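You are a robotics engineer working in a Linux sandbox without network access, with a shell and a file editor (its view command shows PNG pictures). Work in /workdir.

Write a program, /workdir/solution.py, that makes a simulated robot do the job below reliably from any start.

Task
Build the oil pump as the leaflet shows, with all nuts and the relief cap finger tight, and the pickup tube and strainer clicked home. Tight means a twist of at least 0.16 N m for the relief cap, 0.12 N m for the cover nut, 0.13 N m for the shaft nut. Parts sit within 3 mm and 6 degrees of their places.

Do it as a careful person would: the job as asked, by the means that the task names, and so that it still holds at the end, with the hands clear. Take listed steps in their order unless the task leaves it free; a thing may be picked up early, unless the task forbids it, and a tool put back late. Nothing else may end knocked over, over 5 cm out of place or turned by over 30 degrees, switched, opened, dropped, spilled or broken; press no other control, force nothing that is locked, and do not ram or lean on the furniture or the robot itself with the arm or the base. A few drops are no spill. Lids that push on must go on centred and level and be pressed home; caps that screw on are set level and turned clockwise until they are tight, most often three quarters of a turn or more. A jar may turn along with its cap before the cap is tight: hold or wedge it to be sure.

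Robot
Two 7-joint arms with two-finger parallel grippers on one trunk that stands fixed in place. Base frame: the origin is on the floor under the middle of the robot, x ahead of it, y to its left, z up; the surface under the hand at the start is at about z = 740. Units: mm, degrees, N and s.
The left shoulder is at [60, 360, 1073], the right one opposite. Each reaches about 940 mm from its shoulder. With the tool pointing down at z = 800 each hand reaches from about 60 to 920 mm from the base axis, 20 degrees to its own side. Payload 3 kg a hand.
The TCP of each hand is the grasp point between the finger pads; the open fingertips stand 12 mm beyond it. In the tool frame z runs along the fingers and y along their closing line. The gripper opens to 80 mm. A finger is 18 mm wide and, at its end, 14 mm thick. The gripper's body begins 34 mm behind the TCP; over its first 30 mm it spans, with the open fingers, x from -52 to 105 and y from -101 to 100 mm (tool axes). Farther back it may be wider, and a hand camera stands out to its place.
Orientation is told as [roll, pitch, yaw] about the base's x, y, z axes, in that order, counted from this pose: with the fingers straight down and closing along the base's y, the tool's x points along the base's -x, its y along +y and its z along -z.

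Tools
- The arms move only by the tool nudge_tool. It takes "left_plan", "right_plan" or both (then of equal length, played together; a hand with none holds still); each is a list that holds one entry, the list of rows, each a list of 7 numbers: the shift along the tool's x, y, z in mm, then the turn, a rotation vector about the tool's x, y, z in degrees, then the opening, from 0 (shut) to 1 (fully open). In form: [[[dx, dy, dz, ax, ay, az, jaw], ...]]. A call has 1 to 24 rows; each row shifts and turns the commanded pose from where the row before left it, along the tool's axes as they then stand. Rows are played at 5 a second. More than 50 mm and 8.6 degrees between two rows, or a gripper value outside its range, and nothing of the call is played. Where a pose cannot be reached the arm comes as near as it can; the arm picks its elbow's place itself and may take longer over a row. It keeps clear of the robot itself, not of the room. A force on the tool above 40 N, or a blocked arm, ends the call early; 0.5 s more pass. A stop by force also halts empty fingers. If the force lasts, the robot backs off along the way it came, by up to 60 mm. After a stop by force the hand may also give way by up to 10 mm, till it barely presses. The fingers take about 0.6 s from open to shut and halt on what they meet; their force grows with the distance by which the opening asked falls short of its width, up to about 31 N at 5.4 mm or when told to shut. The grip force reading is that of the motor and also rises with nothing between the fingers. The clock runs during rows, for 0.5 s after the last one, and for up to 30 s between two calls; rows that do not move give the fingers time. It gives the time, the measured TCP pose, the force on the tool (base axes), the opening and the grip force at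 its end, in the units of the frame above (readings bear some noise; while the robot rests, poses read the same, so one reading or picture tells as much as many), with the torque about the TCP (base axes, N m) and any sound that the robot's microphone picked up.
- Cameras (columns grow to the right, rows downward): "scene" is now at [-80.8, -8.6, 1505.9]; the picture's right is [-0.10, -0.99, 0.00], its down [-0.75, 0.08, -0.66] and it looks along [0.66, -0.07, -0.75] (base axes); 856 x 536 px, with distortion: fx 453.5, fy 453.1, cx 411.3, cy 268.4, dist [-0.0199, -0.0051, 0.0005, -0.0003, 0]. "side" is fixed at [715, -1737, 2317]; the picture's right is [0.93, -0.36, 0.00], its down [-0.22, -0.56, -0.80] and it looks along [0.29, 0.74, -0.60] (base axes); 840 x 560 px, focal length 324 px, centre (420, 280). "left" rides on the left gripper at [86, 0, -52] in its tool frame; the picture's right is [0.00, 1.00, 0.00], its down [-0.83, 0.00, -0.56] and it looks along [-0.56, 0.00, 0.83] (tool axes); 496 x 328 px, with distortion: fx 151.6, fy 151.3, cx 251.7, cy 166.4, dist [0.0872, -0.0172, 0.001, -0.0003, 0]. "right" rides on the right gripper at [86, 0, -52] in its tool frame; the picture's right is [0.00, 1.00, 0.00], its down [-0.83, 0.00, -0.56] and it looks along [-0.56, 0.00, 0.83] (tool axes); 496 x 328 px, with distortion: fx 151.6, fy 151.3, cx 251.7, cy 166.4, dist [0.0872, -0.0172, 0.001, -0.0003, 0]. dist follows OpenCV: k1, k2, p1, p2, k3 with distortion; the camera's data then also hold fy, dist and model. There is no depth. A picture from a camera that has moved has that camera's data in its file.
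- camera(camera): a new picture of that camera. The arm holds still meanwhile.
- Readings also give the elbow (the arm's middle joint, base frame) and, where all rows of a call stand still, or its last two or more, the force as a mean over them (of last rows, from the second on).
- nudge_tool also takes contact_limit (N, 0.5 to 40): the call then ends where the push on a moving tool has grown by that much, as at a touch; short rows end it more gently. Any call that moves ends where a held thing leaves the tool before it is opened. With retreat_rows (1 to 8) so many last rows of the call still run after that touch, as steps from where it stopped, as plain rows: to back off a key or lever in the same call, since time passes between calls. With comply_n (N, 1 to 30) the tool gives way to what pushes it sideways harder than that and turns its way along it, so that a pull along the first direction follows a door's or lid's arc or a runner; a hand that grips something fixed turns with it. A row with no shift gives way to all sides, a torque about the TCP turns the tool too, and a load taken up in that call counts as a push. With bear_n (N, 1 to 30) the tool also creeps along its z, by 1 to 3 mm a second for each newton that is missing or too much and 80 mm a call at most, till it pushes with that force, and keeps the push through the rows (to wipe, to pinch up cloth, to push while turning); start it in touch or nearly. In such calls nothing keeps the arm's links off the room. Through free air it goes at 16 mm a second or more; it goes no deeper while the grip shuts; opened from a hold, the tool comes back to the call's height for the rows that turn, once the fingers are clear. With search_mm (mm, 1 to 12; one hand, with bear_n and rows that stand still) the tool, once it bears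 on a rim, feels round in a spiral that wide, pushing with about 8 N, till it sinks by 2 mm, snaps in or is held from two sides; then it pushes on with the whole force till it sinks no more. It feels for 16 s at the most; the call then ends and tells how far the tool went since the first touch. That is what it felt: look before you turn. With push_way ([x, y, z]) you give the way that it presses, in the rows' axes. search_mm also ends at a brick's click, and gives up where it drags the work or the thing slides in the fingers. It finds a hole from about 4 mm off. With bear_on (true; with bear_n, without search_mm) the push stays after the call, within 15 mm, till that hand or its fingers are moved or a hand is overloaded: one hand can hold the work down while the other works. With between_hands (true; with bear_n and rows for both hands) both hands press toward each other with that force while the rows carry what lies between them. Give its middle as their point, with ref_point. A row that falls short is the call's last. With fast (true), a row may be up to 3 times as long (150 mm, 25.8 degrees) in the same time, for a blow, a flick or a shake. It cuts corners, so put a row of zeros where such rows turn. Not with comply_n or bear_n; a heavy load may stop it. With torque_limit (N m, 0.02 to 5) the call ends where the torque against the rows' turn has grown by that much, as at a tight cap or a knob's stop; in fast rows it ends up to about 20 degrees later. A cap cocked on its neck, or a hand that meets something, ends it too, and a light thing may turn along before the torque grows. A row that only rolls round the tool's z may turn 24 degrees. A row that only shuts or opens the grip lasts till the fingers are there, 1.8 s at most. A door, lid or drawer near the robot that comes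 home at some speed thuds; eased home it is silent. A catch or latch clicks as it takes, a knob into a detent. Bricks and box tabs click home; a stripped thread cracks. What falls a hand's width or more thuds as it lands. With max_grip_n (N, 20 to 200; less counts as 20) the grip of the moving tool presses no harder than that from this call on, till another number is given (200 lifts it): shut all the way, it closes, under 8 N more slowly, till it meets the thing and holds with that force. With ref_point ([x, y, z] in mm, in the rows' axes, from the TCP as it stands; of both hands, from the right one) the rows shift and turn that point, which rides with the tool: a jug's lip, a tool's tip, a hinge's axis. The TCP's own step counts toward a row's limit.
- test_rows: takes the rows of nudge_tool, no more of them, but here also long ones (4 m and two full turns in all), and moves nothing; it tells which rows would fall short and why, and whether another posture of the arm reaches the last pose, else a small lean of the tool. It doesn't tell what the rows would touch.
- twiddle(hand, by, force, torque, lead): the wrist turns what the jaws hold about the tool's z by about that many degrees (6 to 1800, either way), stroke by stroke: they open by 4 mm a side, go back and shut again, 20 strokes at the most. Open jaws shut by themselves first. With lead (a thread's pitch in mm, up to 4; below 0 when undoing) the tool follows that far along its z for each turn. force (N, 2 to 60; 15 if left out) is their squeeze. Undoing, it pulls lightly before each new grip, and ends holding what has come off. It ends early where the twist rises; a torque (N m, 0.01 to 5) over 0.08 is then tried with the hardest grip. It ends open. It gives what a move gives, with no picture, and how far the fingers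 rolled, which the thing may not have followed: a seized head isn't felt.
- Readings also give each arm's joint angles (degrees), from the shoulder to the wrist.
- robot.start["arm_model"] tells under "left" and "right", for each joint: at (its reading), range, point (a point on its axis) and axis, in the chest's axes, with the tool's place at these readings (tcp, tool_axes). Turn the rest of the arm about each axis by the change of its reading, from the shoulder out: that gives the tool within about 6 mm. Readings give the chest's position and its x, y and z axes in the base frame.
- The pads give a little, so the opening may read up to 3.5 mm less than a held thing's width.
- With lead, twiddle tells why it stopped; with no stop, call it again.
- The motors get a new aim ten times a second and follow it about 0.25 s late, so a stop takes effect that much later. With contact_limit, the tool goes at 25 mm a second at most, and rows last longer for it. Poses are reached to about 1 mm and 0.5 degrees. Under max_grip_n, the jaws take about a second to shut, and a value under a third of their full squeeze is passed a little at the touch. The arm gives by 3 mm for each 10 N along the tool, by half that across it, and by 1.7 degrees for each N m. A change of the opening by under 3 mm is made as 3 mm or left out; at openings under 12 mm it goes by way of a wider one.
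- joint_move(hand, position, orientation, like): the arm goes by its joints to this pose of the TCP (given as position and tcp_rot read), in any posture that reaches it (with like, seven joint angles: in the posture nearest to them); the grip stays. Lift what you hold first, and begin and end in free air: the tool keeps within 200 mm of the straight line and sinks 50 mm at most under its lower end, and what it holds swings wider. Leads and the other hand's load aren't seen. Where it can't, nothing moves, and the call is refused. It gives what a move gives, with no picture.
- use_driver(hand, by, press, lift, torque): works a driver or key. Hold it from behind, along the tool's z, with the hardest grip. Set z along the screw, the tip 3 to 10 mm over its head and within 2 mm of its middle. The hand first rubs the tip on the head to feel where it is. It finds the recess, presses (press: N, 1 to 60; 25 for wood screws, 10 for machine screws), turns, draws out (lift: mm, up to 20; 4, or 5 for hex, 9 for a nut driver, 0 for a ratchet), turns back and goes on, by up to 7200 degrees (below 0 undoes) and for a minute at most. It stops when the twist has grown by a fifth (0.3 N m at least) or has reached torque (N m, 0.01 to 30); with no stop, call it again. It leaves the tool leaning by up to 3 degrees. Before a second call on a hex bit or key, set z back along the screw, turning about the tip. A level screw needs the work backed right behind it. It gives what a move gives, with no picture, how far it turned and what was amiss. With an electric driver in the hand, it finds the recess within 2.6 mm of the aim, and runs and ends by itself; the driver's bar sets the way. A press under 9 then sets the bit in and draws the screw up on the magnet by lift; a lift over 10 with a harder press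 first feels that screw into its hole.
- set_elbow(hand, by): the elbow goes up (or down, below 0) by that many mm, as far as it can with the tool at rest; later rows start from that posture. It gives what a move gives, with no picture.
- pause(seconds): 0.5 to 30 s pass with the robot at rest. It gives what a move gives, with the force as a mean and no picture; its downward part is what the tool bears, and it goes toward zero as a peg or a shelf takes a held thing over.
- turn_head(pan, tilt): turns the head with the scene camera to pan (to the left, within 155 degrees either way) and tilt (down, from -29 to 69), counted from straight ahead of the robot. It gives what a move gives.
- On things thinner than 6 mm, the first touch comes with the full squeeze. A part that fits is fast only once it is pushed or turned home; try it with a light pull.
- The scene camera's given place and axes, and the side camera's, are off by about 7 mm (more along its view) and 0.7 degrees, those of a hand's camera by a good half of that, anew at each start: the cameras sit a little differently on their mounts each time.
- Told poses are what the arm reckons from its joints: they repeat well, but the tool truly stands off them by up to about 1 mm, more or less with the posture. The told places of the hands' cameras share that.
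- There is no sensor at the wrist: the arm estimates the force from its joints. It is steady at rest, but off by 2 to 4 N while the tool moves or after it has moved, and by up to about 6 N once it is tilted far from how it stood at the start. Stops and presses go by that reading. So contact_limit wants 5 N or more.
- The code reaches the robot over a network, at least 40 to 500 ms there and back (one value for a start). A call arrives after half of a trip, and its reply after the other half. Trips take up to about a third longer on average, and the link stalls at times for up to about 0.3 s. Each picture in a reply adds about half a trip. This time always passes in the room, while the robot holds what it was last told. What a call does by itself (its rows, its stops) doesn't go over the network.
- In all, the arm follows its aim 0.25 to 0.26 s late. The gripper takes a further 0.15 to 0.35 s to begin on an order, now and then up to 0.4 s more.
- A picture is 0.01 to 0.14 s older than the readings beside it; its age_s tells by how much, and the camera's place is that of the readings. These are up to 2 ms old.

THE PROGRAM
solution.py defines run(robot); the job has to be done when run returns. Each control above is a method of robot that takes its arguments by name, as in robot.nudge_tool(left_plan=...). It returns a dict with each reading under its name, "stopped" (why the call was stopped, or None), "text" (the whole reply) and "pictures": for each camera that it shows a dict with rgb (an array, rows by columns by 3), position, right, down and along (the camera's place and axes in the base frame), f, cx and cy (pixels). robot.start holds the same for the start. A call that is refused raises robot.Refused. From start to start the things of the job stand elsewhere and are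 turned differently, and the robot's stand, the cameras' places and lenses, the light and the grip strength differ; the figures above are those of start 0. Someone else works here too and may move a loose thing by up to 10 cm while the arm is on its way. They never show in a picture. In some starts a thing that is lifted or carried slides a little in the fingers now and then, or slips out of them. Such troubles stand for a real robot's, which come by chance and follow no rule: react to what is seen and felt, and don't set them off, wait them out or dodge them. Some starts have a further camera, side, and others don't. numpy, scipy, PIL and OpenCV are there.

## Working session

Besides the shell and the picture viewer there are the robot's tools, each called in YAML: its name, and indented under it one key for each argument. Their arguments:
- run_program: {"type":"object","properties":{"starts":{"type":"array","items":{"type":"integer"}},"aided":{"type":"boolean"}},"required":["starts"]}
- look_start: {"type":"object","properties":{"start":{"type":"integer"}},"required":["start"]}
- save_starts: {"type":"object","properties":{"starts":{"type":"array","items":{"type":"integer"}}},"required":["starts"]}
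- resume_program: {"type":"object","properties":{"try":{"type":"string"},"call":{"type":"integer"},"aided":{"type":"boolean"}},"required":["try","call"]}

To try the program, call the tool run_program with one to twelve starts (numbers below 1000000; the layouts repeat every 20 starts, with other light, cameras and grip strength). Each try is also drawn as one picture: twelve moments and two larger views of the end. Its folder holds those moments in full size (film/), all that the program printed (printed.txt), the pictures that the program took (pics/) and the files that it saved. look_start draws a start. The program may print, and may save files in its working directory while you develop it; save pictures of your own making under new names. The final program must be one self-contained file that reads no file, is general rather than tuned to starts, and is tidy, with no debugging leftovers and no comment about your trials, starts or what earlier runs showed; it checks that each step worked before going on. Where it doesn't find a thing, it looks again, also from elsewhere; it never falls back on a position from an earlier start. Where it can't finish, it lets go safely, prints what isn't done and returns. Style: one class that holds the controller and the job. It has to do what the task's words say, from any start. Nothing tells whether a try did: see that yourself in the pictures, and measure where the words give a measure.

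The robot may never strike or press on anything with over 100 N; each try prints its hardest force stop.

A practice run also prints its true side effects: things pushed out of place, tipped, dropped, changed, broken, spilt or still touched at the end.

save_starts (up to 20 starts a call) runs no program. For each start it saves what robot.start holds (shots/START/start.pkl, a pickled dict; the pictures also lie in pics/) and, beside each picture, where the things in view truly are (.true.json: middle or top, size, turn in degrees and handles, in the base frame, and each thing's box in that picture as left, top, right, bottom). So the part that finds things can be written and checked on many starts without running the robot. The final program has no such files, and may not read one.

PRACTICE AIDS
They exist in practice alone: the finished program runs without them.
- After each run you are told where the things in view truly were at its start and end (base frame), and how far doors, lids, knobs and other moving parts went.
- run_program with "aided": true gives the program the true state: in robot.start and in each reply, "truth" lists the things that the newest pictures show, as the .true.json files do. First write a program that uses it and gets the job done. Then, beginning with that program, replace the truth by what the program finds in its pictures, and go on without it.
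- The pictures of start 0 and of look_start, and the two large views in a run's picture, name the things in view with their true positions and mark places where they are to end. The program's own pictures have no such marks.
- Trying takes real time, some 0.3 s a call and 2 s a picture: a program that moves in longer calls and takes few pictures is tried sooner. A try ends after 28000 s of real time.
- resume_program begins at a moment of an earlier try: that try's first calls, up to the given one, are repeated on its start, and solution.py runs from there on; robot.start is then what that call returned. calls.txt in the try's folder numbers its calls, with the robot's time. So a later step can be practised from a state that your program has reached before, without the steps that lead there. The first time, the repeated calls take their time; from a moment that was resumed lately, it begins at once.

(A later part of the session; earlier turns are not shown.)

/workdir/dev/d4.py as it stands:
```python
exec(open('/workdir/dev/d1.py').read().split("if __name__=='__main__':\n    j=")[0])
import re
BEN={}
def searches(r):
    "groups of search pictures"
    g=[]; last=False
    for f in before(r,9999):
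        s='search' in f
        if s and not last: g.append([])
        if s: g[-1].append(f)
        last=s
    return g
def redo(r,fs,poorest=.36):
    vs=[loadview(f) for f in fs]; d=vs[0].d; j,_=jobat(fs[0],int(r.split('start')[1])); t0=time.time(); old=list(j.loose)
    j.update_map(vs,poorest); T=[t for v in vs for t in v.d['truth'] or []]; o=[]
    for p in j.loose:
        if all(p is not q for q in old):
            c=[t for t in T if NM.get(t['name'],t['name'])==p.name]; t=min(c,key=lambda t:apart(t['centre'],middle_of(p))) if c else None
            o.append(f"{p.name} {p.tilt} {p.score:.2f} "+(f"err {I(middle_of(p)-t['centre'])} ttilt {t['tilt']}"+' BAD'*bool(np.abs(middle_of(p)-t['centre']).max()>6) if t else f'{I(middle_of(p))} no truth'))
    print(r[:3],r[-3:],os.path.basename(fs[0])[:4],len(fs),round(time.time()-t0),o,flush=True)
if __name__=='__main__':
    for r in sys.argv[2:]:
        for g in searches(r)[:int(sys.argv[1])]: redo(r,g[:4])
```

```bash
cd /workdir && wc -l src/*.py && cat src/40_parts.py src/45_close.py
```

```text
   68 src/10_geom.py
  173 src/20_pic.py
   64 src/30_body.py
  374 src/40_parts.py
   95 src/45_close.py
  177 src/50_room.py
  218 src/60_plan.py
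  190 src/70_control.py
  125 src/75_find.py
  393 src/80_job.py
 1877 total

# --------------------------------------------------------------------------- the loose parts
# A part's frame has the origin under its foot and z up its axis. Its shape is a list of convex pieces.

def drum(z0, z1, radius, top_radius=None, corners=20, x=0.0, y=0.0):
    ring = heading(np.arange(corners) * 360.0 / corners)
    return np.vstack([radius * ring + [x, y, z0], (top_radius or radius) * ring + [x, y, z1]])


def hexagon(z0, z1, across_flats):
    """A hexagon with its corners on the x axis, so that fingers closing along y meet its flats."""
    return drum(z0, z1, across_flats / np.sqrt(3), corners=6)


def block(low, high):
    return np.array(list(itertools.product(*zip(low, high))), float)


def slab(half_x, half_y, corner, z0, z1):
    return np.vstack([drum(z0, z1, corner, corners=8, x=sx * (half_x - corner), y=sy * (half_y - corner))
                      for sx in (-1, 1) for sy in (-1, 1)])


def teeth(z0, z1):
    return [drum(z0, z1, 13)] + [block((10, -2.2, z0), (21, 2.2, z1)) @ about_z(36 * k).T for k in range(10)]


def kind(count, colour, shape, grip=(0, 0, 0, 0), period=0, flats=10, seen=None, shaft=None, light=(-9, 9),
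         hue=(-9, 9), lies=(), across=0, crown=None):
    """A kind of part.

    grip: the height of the TCP over its foot, the width that reads, and the openings to take it and to let it go.
    across: the turn of the hand that takes it. flats: the turn between two ways to take it.
    crown: the height at which fingertips that are set on it come to rest.
    period: the turn after which its silhouette is the same (0: round).
    seen: the pieces that show their own colour when it stands, as polished flanks mirror the bench;
    shaft: such a flank in front of them. light, hue: the ranges of its mean brightness and hue.
    lies: the tilts at which it can rest when it has fallen over.
    """
    corners = np.vstack(shape)
    return Record(count=count, colour=colour, shape=shape, period=period, flats=flats, seen=seen, shaft=shaft,
                  light=light, hue=hue, lies=lies, across=across, hold=(grip[0] - PAD) * UP, width=grip[1],
                  opening=grip[2], release=grip[3], height=corners[:, 2].max(), crown=crown or corners[:, 2].max(),
                  radius=np.hypot(corners[:, 0], corners[:, 1]).max())


RACK = 14.0  # the height of the wooden rack, in whose holes the dowels stand
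IN_RACK = TABLE + 4  # the floor of those holes
PROPPED = (64, 90.5)  # the tube's tilts with one end on the rack
LEANING = (50,)  # a dowel's tilt in a wide hole of the rack
PAD = 4.0  # how far beyond the TCP a part's hold lies
DOME = [drum(21, 29, 14), drum(29, 31, 14, 12)]
BRASS, COPPER = (0.0, 0.27), (0.3, 0.7)
KINDS = {
    "rack": kind(1, "wood", [block((-105, -65, 0), (105, 65, RACK))], period=180),
    "dowel": kind(2, "grey", [drum(0, 42, 5)], (42, 8.8, 30, 17), seen=[drum(40, 42, 4.7)], lies=(90,)),
    "short gear": kind(1, "grey", [drum(8, 32, 20.5), drum(0, 66, 7)], (64, 13.5, 36, 24), period=36,
                       seen=[drum(30, 32, 17.5), drum(64, 66, 7)], shaft=[drum(32, 56, 7)], lies=(31, 90, 113)),
    "long gear": kind(1, "grey", [drum(8, 32, 20.5), drum(0, 85, 7), drum(85, 100, 5)], (69, 13.5, 36, 24), period=36,
                      seen=[drum(30, 32, 17.5), drum(84, 100, 5.5)], shaft=[drum(32, 76, 7)], lies=(31, 90, 103)),
    "plunger": kind(1, "warm", [drum(0, 26, 8)], (31, 14.3, 36, 24), hue=BRASS, lies=(90,)),
    "spring": kind(1, "blue", [drum(0, 36, 7.5)], (38, 13.5, 36, 24), lies=(90,)),
    "relief cap": kind(1, "grey", [hexagon(0, 21, 30) @ about_z(30), *DOME], (23, 29.5, 52, 43), period=60, flats=60,
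                       across=30, seen=[hexagon(19, 21, 30) @ about_z(30), *DOME], light=(-9, -0.35), lies=(90, 180)),
    "cover": kind(1, "grey", [slab(70, 52, 8, 0, 10), block((-33, -16, 10), (33, 16, 22)), drum(10, 24, 13, x=15, y=33)],
                  (25, 65.5, 80, 80), period=180, flats=180, light=(0.1, 9), across=90, crown=22),
    "bush": kind(2, "warm", [drum(0, 17, 10), drum(17, 25, 13)], (30, 25, 46, 36), hue=COPPER, lies=(80, 180)),
    "cover nut": kind(4, "grey", [drum(0, 3, 11), hexagon(3, 11, 16)], (16.5, 15.5, 38, 26), flats=60,
                      light=(-0.3, 9), lies=(110, 180)),
    "drive gear": kind(1, "grey", [drum(0, 10, 32), drum(10, 20, 15)], (24, 29.6, 50, 40), light=(-9, -0.15), lies=(180,)),
    "shaft nut": kind(1, "warm", [drum(0, 3, 13), hexagon(3, 11, 19)], (16.5, 18.5, 42, 31), flats=60, hue=BRASS,
                      lies=(110, 180)),
    "tube": kind(1, "warm", [drum(0, 60, 9), drum(13, 16, 13), drum(60, 72, 9, 26.5), drum(72, 82, 26.5)],
                 (81, 52, 76, 68), hue=BRASS, lies=(77.1, 180)),
    "strainer": kind(1, "grey", [drum(0, 12, 29)], (14, 56.7, 78, 74), light=(0.0, 9)),
}


def make_part(name, middle, yaw=0.0, tilt=0.0, floor=TABLE):
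    """A part that rests on the floor with the middle of its axis over a place; its axis leans toward yaw."""
    axes = about_z(yaw) @ turned([0, tilt, 0])
    lowest = (np.vstack(KINDS[name].shape) @ axes[2]).min()
    foot = at_height(np.asarray(middle[:2]) - axes[:2, 2] * KINDS[name].height / 2, floor - lowest)
    return Record(name=name, kind=KINDS[name], foot=foot, axes=axes, yaw=yaw, tilt=tilt, floor=floor, score=0.0)


def fallen_tilts(name, floor):
    return KINDS[name].lies + LEANING * (floor == IN_RACK)


def along_axis(part, height):
    return part.foot + height * part.axes[:, 2]


def middle_of(part):
    return along_axis(part, part.kind.height / 2)


def pieces_of(part, pieces=None):
    return [piece @ part.axes.T + part.foot for piece in pieces or part.kind.shape]


def frame_round(view, pieces, margin):
    """The corner and shape of a window that holds the pieces' picture."""
    pixels = project(view, np.vstack(pieces))
    low = np.floor(pixels.min(0) - margin)
    return low, tuple(np.minimum(np.ceil(pixels.max(0) + margin - low).astype(int) + 1, 600)[::-1])


def silhouette(view, pieces, low, shape):
    """The share of each pixel of a window that the pieces cover."""
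    fine = np.zeros((3 * shape[0], 3 * shape[1]), np.uint8)
    for piece in pieces:
        corners = np.rint(((project(view, piece) - low) * 3 + 1) * 16).astype(np.int32)
        cv2.fillConvexPoly(fine, cv2.convexHull(corners), 255, 8, 4)
    return cv2.resize(fine, shape[::-1], interpolation=cv2.INTER_AREA).astype(np.float32) / 255


def window(image, low, shape):
    """The part of an image that begins at a corner; beyond the picture it is 0."""
    shift = np.array([[1, 0, -low[0]], [0, 1, -low[1]]], np.float32)
    return cv2.warpAffine(image, shift, shape[::-1], flags=cv2.INTER_NEAREST)


def outline_mask(view, pieces):
    """The pixels that convex pieces cover in a picture, with some to spare; pieces may reach behind the camera."""
    def ahead(points):
        return (points - view.place) @ view.axes[2] > 0.15 * np.linalg.norm(points - view.place, axis=-1)

    covered = np.zeros(view.clear.shape, np.uint8)
    for piece in pieces:
        if ahead(piece).any():
            points = piece if ahead(piece).all() else np.linspace(piece[:, None], piece[ahead(piece)], 12)
            cv2.fillConvexPoly(covered, cv2.convexHull(project(view, points[ahead(points)]).astype(np.int32)), 1)
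    return cv2.dilate(covered, np.ones((7, 7), np.uint8)) > 0


def hide(view, pieces):
    """Marks what convex pieces cover in a picture."""
    view.clear[outline_mask(view, pieces)] = 0


def discount_rack(view, rack):
    """Takes the wood of the rack out of a view's map of warm things."""
    region = outline_mask(view, pieces_of(rack)) & (view.warm > 0.15)
    if region.any():
        warm, orange = view.warm[region], view.orange[region]
        unlike = np.hypot(np.maximum(warm - np.clip(np.median(warm), 0.3, 0.55), 0),
                          1.5 * (orange - np.clip(np.median(orange), 0.12, 0.27)))
        view.maps["warm"][region] *= ramp(unlike, 0.08, 0.22)


def match_part(views, part, reach, seen=None, band=3.0):
    """Shifts a part by up to reach to where its silhouettes match the views best, and scores it (1: perfectly)."""
    seen = seen or (part.kind.seen if part.tilt < 45 else None)
    pieces = pieces_of(part, seen)
    anchor = np.mean([piece.mean(0) for piece in pieces], 0)
    shifts = level_grid((0, 0), reach, reach, min(reach / 12, 1.5), 0.0)
    total, weights = np.full(shifts.shape[:2], 0.0), 0.01
    for view in views:
        blur = band * view.focal[0] / max((anchor - view.place) @ view.axes[2], 30.0)
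        low, shape = frame_round(view, pieces, 2 * blur + 2)
        mask, care = silhouette(view, pieces, low, shape), window(view.clear, low, shape)
        shown = (mask * care).sum() / (mask.sum() + 1e-6)
        if shown < 0.6:
            continue
        if seen:
            care *= 1 - np.maximum(silhouette(view, pieces_of(part), low, shape) - mask, 0) * 0.7
        if seen and part.kind.shaft:
            care *= 1 - silhouette(view, pieces_of(part, part.kind.shaft), low, shape)
        rim = (cv2.GaussianBlur(mask, (0, 0), 0.7) - cv2.GaussianBlur(mask, (0, 0), blur + 0.7)) * care
        inner, outer = np.maximum(rim, 0), np.maximum(-rim, 0)
        kernel = inner / (inner.sum() + 1e-6) - outer / (outer.sum() + 1e-6)
        moves = project(view, anchor + shifts) - project(view, anchor)
        pad = int(min(np.abs(moves).max(), 80)) + 2
        image = window(view.maps[part.kind.colour], low - pad, (shape[0] + 2 * pad, shape[1] + 2 * pad))
        weight = (shown * (view.place - anchor)[2] / np.linalg.norm(view.place - anchor)) ** 2
        total += weight * sample(cv2.matchTemplate(image, kernel, cv2.TM_CCORR), moves + pad)
        weights += weight
    peak = np.maximum(total - (total.max() - 0.03 * weights), 0)
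    peak *= np.linalg.norm(shifts - shifts.reshape(-1, 3)[total.argmax()], axis=-1) < 4
    found = Record(**vars(part))
    found.foot = part.foot + np.tensordot(peak, shifts, 2) / peak.sum()
    found.score = float(total.max() / weights)
    return found


def colour_fit(views, part):
    """How well (0 to 1) the brightness and hue at a part's place suit its kind."""
    sums, pieces = np.full(4, 1e-6), pieces_of(part)
    for view in views:
        low, shape = frame_round(view, pieces, 1)
        mask = silhouette(view, pieces, low, shape) * window(view.maps[part.kind.colour] * view.clear, low, shape)
        sums += [mask.sum()] + [(mask * window(m, low, shape)).sum() for m in (view.light, view.warm, view.orange)]
    light, hue = sums[1] / sums[0], sums[3] / sums[2]
    off = max(part.kind.light[0] - light, light - part.kind.light[1], 0) / 0.5
    if part.kind.colour == "warm":
        off += max(part.kind.hue[0] - hue, hue - part.kind.hue[1], 0) / 0.15
    return max(1 - off, 0.3)


def views_of(views, place, count):
    """The views that show a place most steeply."""
    def slant(view):
        return apart(view.place, place) / (view.place[2] - place[2])

    showing = sorted((view for view in views if sample(view.clear, project(view, place)) > 0.99), key=slant)
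    return [view for view in showing[:count] if slant(view) < max(1.3, slant(showing[0]) + 0.2)]


def best_pose(views, name, near, reach, tilts, floor=TABLE):
    """The best match of a kind near a place, over these tilts and all turns that show."""
    period, trials = KINDS[name].period, []
    for tilt in tilts:
        step, base = 15 if tilt % 180 else 6, TABLE + RACK if floor == IN_RACK and tilt == 90 else floor
        yaws = range(0, 360, step) if tilt % 180 else range(0, period, step) if period > 36 else [0]
        found = max((match_part(views, make_part(name, near, yaw, tilt, base), reach) for yaw in yaws),
                    key=lambda part: part.score)
        if len(yaws) > 1:
            found = max((match_part(views, make_part(name, middle_of(found), found.yaw + turn, tilt, base), 5)
                         for turn in np.linspace(-step, step, 9) * 0.67), key=lambda part: part.score)
        found.score -= 0.12 * (tilt in LEANING)
        trials.append(found)
    found = max(trials, key=lambda part: part.score)
    found.score *= colour_fit(views, found)
    return found


def agreed(views, images, grid, slant, unseen):
    """The mean of the two lowest values that the views' images show at each point of a level grid.

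    Views count only where they look down at no more than slant.
    """
    lowest, second = np.full((2,) + grid.shape[:2], 2.0, np.float32)
    for view, image in zip(views, images):
        near = np.linalg.norm(grid - view.place, axis=-1) * np.cos(np.radians(slant)) < view.place[2] - TABLE
        seen = sample(np.where(view.clear > 0, image, np.float32(9)), project(view, grid[near]), 9.0)
        seen[seen > 1] = 2
        second[near] = np.minimum(second[near], np.maximum(lowest[near], seen))
        lowest[near] = np.minimum(lowest[near], seen)
    return np.where(lowest > 1, unseen, np.where(second > 1, lowest, (lowest + second) / 2))


def covers(pieces, place, margin):
    """Whether a place lies within a margin of the pieces, seen from above."""
    outline = cv2.convexHull(np.vstack(pieces)[:, :2].astype(np.float32))
    return cv2.pointPolygonTest(outline, (float(place[0]), float(place[1])), True) > -margin


def survey_grid(z):
    return level_grid((600, -100), 420, 700, 2.0, z)


def map_bench(views):
    """The cells of the survey grid on the open bench, and convex pieces for the leaflet and the box behind it."""
    def square(cells):
        return np.ones((cells, cells), np.uint8)

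    def footprint(points):
        return ((np.abs(points[..., 1]) < 210) & (points[..., 0] > 0)).astype(float)

    grid = survey_grid(TABLE)
    free = (agreed(views, [view.thing for view in views], grid + 3 * UP, 68, 1) < 0.5).astype(np.uint8)
    labels = ndimage.label(cv2.morphologyEx(free, cv2.MORPH_OPEN, square(9)))[0]
    largest = (labels == 1 + np.argmax(np.bincount(labels.ravel())[1:])).astype(np.uint8)
    corners = cv2.boxPoints(cv2.minAreaRect(cv2.findNonZero(largest)))
    top = cv2.fillConvexPoly(np.zeros_like(free), corners.astype(np.int32), 1)
    taken = top * (1 - free)
    stand = find_pattern(taken[150:], grid[150:], footprint, (60, 250), np.arange(-24, 25, 1.5), 0.2)[0]
    own = (grid - at_height(stand, 0)) @ about_z(stand[2])
    behind = (own[..., 0] > -6) & (np.abs(own[..., 1]) < 216)
    labels = ndimage.label(cv2.morphologyEx(taken * (~behind & (own[..., 0] > -20)), cv2.MORPH_OPEN, square(29)))[0]
    boxes = np.unique(labels[(labels > 0) & (own[..., 0] > 115)])
    walls = [placed(stand, [(x, y, TABLE + z) for x, z in ((0, 0), (93, 268), (195, 0)) for y in (-211, 211)])]
    walls += [grid[labels == label] + 200 * UP for label in boxes]
    in_reach = np.min([np.linalg.norm((grid - shoulder(hand))[..., :2], axis=-1) for hand in HANDS], 0) < 870
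    return (cv2.erode(top * ~np.isin(labels, boxes), square(9)) > 0) & ~behind & in_reach, walls


def spots(views, colour, bench):
    """The lumps of a colour on the bench: middle, radius of the circle that fits in, and the views that show it."""
    heights, images = (6, 20, 32, 45), [view.maps[colour] for view in views]
    slices = np.array([agreed(views, images, survey_grid(TABLE + height), 55, 0) for height in heights])
    blobs = ndimage.binary_fill_holes((cv2.GaussianBlur(slices.max(0), (0, 0), 0.8) > 0.4) & bench)
    depth = cv2.GaussianBlur(ndimage.distance_transform_edt(blobs).astype(np.float32) * 2, (0, 0), 1.0)
    peaks = (depth > 1.5) & (depth > cv2.dilate(depth, np.ones((9, 9), np.uint8)) - 0.8)
    labels, count = ndimage.label(ndimage.binary_dilation(peaks, iterations=2))
    for label in range(1, count + 1):
        cells = labels == label
        place = survey_grid(TABLE + heights[np.argmax(slices[:, cells].mean(1))])[cells].mean(0)
        radius, near = depth[cells].max(), views_of(views, place, 6)
        ring = place + (1.5 * radius + 12) * heading(np.arange(0, 360, 15))
        round_it = np.median([sample(view.maps[colour], project(view, ring)) for view in near] or [np.ones(24)], 0)
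        if round_it.mean() < (0.7 if radius > 35 else 0.4):
            yield Record(colour=colour, place=place, radius=radius, views=near)


def floors_at(place, name, fallen, wood):
    """The heights on which a part near a place may rest, the likeliest first; wood are the rack's pieces."""
    if not wood or not covers(wood, place, 15):
        return [TABLE]
    on_rack = [IN_RACK] * (name == "dowel") + [TABLE + RACK] * (name != "dowel" or not fallen)
    beside = [TABLE] * (name == "tube" or not covers(wood, place, -15))
    return on_rack + beside if covers(wood, place, 0) else beside + on_rack


def candidates(spot, name, fallen, rack):
    """The best matches of a kind at a lump, standing or fallen, for each floor that it may have there."""
    sort, wood = KINDS[name], rack and pieces_of(rack)
    if sort.colour != spot.colour or (fallen and not sort.lies) or not sort.radius / 4 - 2 < spot.radius < sort.radius + 12:
        return
    reach = 12 + sort.height / 2 * (sort.height > 60) if fallen else max(12, sort.radius / 3)
    propped = PROPPED if wood and name == "tube" and covers(wood, spot.place, sort.height) else ()
    for rank, floor in enumerate(floors_at(spot.place, name, fallen, wood)):
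        tilts = fallen_tilts(name, floor) + propped if fallen else (0,)
        found = best_pose(spot.views[:4 if fallen else 6], name, spot.place, reach, tilts, floor)
        found.score -= 0.05 * rank + 0.13 * (fallen and "gear" in name)
        if not wood or (name == "tube" and floor == TABLE) or covers(wood, middle_of(found), 2) == (floor > TABLE):
            yield found


def reconsidered(views, part):
    """A part that was taken to stand, or the same as a fallen one if that matches much better."""
    if not (part.kind.lies and 0.52 < part.score < 0.7):
        return part
    middle = middle_of(part)
    fallen = best_pose(views_of(views, middle, 4), part.name, middle, 12, fallen_tilts(part.name, part.floor), part.floor)
    return fallen if fallen.score > part.score + 0.12 else part


def rack_among(parts):
    return next((part for part in parts if part.name == "rack"), None)


def find_parts(views, wanted, known, pump, bench, poorest):
    """The known parts and those of the wanted kinds that the views show on the bench beside them and the pump.

    Those that match no better than poorest are left out.
    """
    found, wanted, taken = list(known), list(wanted), []

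    def explain(pieces):
        taken.append(pieces)
        for view in views:
            hide(view, pieces)

    def trials(lumps, names, fallen):
        return [part for spot in lumps if not any(covers(shape, spot.place, 3) for shape in taken)
                for name in sorted(set(names) & set(wanted)) for part in candidates(spot, name, fallen, rack_among(found))]

    def accept(parts, least):
        for part in sorted(parts, key=lambda part: -part.score):
            if part.score > least and part.name in wanted and not any(covers(shape, middle_of(part), 3) for shape in taken):
                wanted.remove(part.name)
                found.append(part)
                if part.name != "rack":
                    explain(pieces_of(part))

    if "rack" in wanted:
        accept(trials(spots(views, "wood", bench), ["rack"], False), 0.35)
        for view in views if rack_among(found) else ():
            discount_rack(view, rack_among(found))
    for pieces in [pump] + [pieces_of(part) for part in known if part.name != "rack"]:
        explain(pieces)
    lumps = [spot for colour in sorted({KINDS[name].colour for name in wanted}) for spot in spots(views, colour, bench)]
    if rack_among(found) and "dowel" in wanted:
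        seeds = pieces_of(rack_among(found), [level_grid((0, 0), 100, 60, 20.0, 46.0).reshape(-1, 3)])[0]
        lumps += [Record(colour="grey", place=seed, radius=4, views=views_of(views, seed, 6)) for seed in seeds]
    accept(trials(lumps, ["cover"], False), 0.35)
    accept(trials(lumps, ["tube"], True), 0.5)
    if len(wanted) > 2:
        accept([reconsidered(views, part) for part in trials(lumps, set(KINDS) - {"cover"}, False)], 0.52)
    accept(trials(lumps, KINDS, False) + trials(lumps, KINDS, True), poorest)
    return found

# --------------------------------------------------------------------------- a part from close by

def cover_outline(z):
    holes = [hole(*place, z + 10, 5.7, 12) for place in STUDS] + [hole(*place, z + 10, 5.4, 12) for place in DOWEL_HOLES]
    bores = [hole(*place, z + 22, 10.2) for place in (LONG_SHAFT, SHORT_SHAFT)] + [hole(*PORT, z + 24, 9.3)]
    return np.concatenate([rectangle(70, 52, z + 10, 10)] + holes + bores)


def best_of(views, parts, reach, seen=None):
    return max((match_part(views, part, reach, seen, 2.0) for part in parts), key=lambda part: part.score)


def variants(part, turns):
    return [make_part(part.name, middle_of(part), part.yaw + turn, part.tilt, part.floor) for turn in turns]


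def hexagon_yaw(view, part):
    """The turn of a nut, from how sharply the picture changes across the edges of its top."""
    yaws, share = np.arange(0.0, 60.0, 2.0), np.linspace(0.08, 0.92, 9)[:, None]
    corners = (part.kind.shape[1][0, 0] - 0.3) * heading(yaws[:, None] + np.arange(0, 361, 60))
    edges = corners[:, :-1, None] * (1 - share) + corners[:, 1:, None] * share
    pixels = project(view, along_axis(part, part.kind.height) + edges)
    along = pixels[:, :, -1:] - pixels[:, :, :1]
    along /= np.linalg.norm(along, axis=-1, keepdims=True)
    across, image = along[..., ::-1] * [1, -1], np.dstack([view.light, view.maps[part.kind.colour]])
    change = [sum(np.linalg.norm(sample(image, pixels + k * across + 0.6 * way)
                                 - sample(image, pixels + k * across - 0.6 * way), axis=-1) for k in (-0.6, 0, 0.6))
              for way in (across, along)]
    energy = (np.sqrt(change[0]) - np.sqrt(change[1])).sum((1, 2))
    return bearing(np.maximum(energy - np.median(energy), 0) ** 2 @ heading(6 * yaws)) / 6


def slot_pose(view, part):
    """The place and turn of the drive gear's slot."""
    def darkness(points):
        return -ramp(np.maximum(np.linalg.norm(points, axis=-1) - 7.4, np.abs(points[..., 1]) - 5.4), 0.4, -0.4)

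    grid = level_grid(part.foot, 16, 16, 0.4, part.foot[2] + part.kind.height - 0.5)
    image = sample(view.light, project(view, grid))
    return find_pattern(np.minimum(image, np.median(image)), grid, darkness, (10, 10), np.arange(0, 180, 1.5), 0.02)[0]


def cover_pose(views, pose, z, spread):
    """The pose of the cover with its foot at this height, and the share of its outline that was found."""
    outline = cover_outline(z)
    return fit_outlines(views, [view.light for view in views], lambda pose: [outline_at(pose, outline)] * len(views),
                        pose, spread, (6, 4, 3, 2, 2), 0.1)


def covered_pose(view, body, reach, seats):
    """As gasket_pose, for a body that bears the cover and, on that, the parts of these seats."""
    if reach:
        grid = level_grid(body, reach + 90, reach + 90, 3.0, FACE + 10)
        rough = find_pattern(sample(view.maps["grey"], project(view, grid)), grid,
                             lambda points: 1.0 * (np.abs(points[..., :2]) < (70, 52)).all(-1), (85, 67),
                             body[2] + np.arange(-45, 46, 3), 0.1)
        body = rough[0]
    hide(view, [placed(body, piece) for seat in seats for piece in seat.pieces])
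    return cover_pose([view], body, FACE + 0.2, (4, 4, 3))


def refine(view, part):
    """A part's exact place and turn from a picture taken close above it."""
    if part.tilt % 180:
        for step in (3.0, 1.0):
            part = best_of([view], variants(part, step * np.arange(-3, 4)), 8)
        return part
    seen = teeth(31, 32) if part.kind.period == 36 else None
    turns = np.arange(0, part.kind.period, 3.0 if seen else 2.0) if part.kind.period in (36, 60) else [0]
    found = best_of([view], variants(part, turns), 8, seen)
    pose = np.array([*found.foot[:2], found.yaw])
    if "nut" in part.name:
        pose[2] = hexagon_yaw(view, found)
    elif part.name == "drive gear":
        pose = slot_pose(view, found)
    elif part.name == "cover":
        pose = max((cover_pose([view], pose + [0, 0, half], part.floor, (4, 4, 3)) for half in (0, 180)),
                   key=lambda fit: fit[1])[0]
    return Record(**{**vars(make_part(part.name, pose, pose[2], part.tilt, part.floor)), "score": found.score})


def recognise(view, part, beside):
    """As refine, but a part that matches poorly is also sought further off and lying otherwise, beside these pieces."""
    found = refine(view, part)
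    if found.score > 0.8:
        return found
    hide(view, beside)
    trials = [best_pose([view], part.name, middle_of(part), 20, [tilt], part.floor)
              for tilt in {0, part.tilt, *fallen_tilts(part.name, part.floor)}]
    best = max(trials, key=lambda trial: trial.score + 0.1 * (trial.tilt == part.tilt))
    if best.tilt == part.tilt and apart(middle_of(best), middle_of(found)) < 4:
        return found
    best = refine(view, best)
    return best if best.score > found.score + 0.08 else found
```

```bash
cd /workdir && cat dev/d9.py && cat dev/sub.py && cat mk.sh
```

```text
exec(open('/workdir/dev/d4.py').read().split("if __name__=='__main__':\n    for r")[0])
SAT=float(sys.argv[1]) if len(sys.argv)>1 else .04
def edge_tensor(view):
    logs=np.log(cv2.GaussianBlur(view.rgb,(0,0),1.0)+10)
    dy,dx=np.gradient(logs,axis=(0,1))
    return cv2.GaussianBlur(np.dstack([(dx*dx).mean(-1),(dx*dy).mean(-1),(dy*dy).mean(-1)]),(0,0),0.7)
def match_edges(view,tensor,part,reach):
    pieces=pieces_of(part); low,shape=frame_round(view,pieces,4)
    mask=cv2.GaussianBlur(silhouette(view,pieces,low,shape),(0,0),1.0); dy,dx=np.gradient(mask)
    on=(np.abs(mask-.5)<.18); n=np.stack([dx[on],dy[on]],1); n/=np.linalg.norm(n,axis=1,keepdims=True)+1e-9
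    pix=np.argwhere(on)[:,::-1]+low; n,pix=n[::2],pix[::2]
    shifts=level_grid((0,0),reach,reach,.6,0.).reshape(-1,3); m=middle_of(part); moves=project(view,m+shifts)-project(view,m)
    T=sample(tensor,pix+moves[:,None]); q=np.stack([n[:,0]**2,2*n[:,0]*n[:,1],n[:,1]**2],1)
    across=(T*q).sum(-1); total=T[...,0]+T[...,2]
    s=(np.maximum(2*across-total,0)/(total+SAT**2)).mean(1)
    f=Record(**vars(part)); f.foot=part.foot+shifts[s.argmax()]; f.score=float(s.max()); return f
if __name__=='__main__':
  CAP=pickle.load(open('/tmp/cap.pkl','rb')); res={0:[],90:[],180:[]}; t0=time.time()
  for f,t in CAP:
    if t['tilt']<=3 and hash(f)%2: continue
    v=loadview(f); p=min([unslim(q) for q in v.d['loose'] if q['name']=='relief cap'],key=lambda q:apart(q.foot,t['centre'])); T=edge_tensor(v); o={}
    for tilt in (0,90,180):
        o[tilt]=max((match_edges(v,T,make_part(p.name,middle_of(p),y,tilt,p.floor),8) for y in range(0,360 if tilt==90 else 60,6)),key=lambda q:q.score)
    tt=min(res,key=lambda a:abs(a-t['tilt'])); res[tt].append((round(o[tt].score,2),round(max(o[k].score for k in o if k!=tt),2),round(apart(middle_of(o[tt]),t['centre']),1)))
  for k in res: print(k,sorted(res[k],key=lambda a:a[0]-a[1])[:14],len(res[k]))
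  print(time.time()-t0)
def sub(p,*pairs):
    p='/workdir/src/'+p; s=open(p).read()
    for a,b in zip(pairs[::2],pairs[1::2]):
        assert s.count(a)==1,(p,a,s.count(a)); s=s.replace(a,b)
    open(p,'w').write(s)
def cut(p,a,b,new):
    p='/workdir/src/'+p; s=open(p).read(); i=s.index(a); k=s.index(b,i+1) if b else len(s)
    open(p,'w').write(s[:i]+new+s[k:])
#!/bin/bash
cd /workdir; cat src/[1-8]*.py "$@" > solution.py; python -c "import solution"
```

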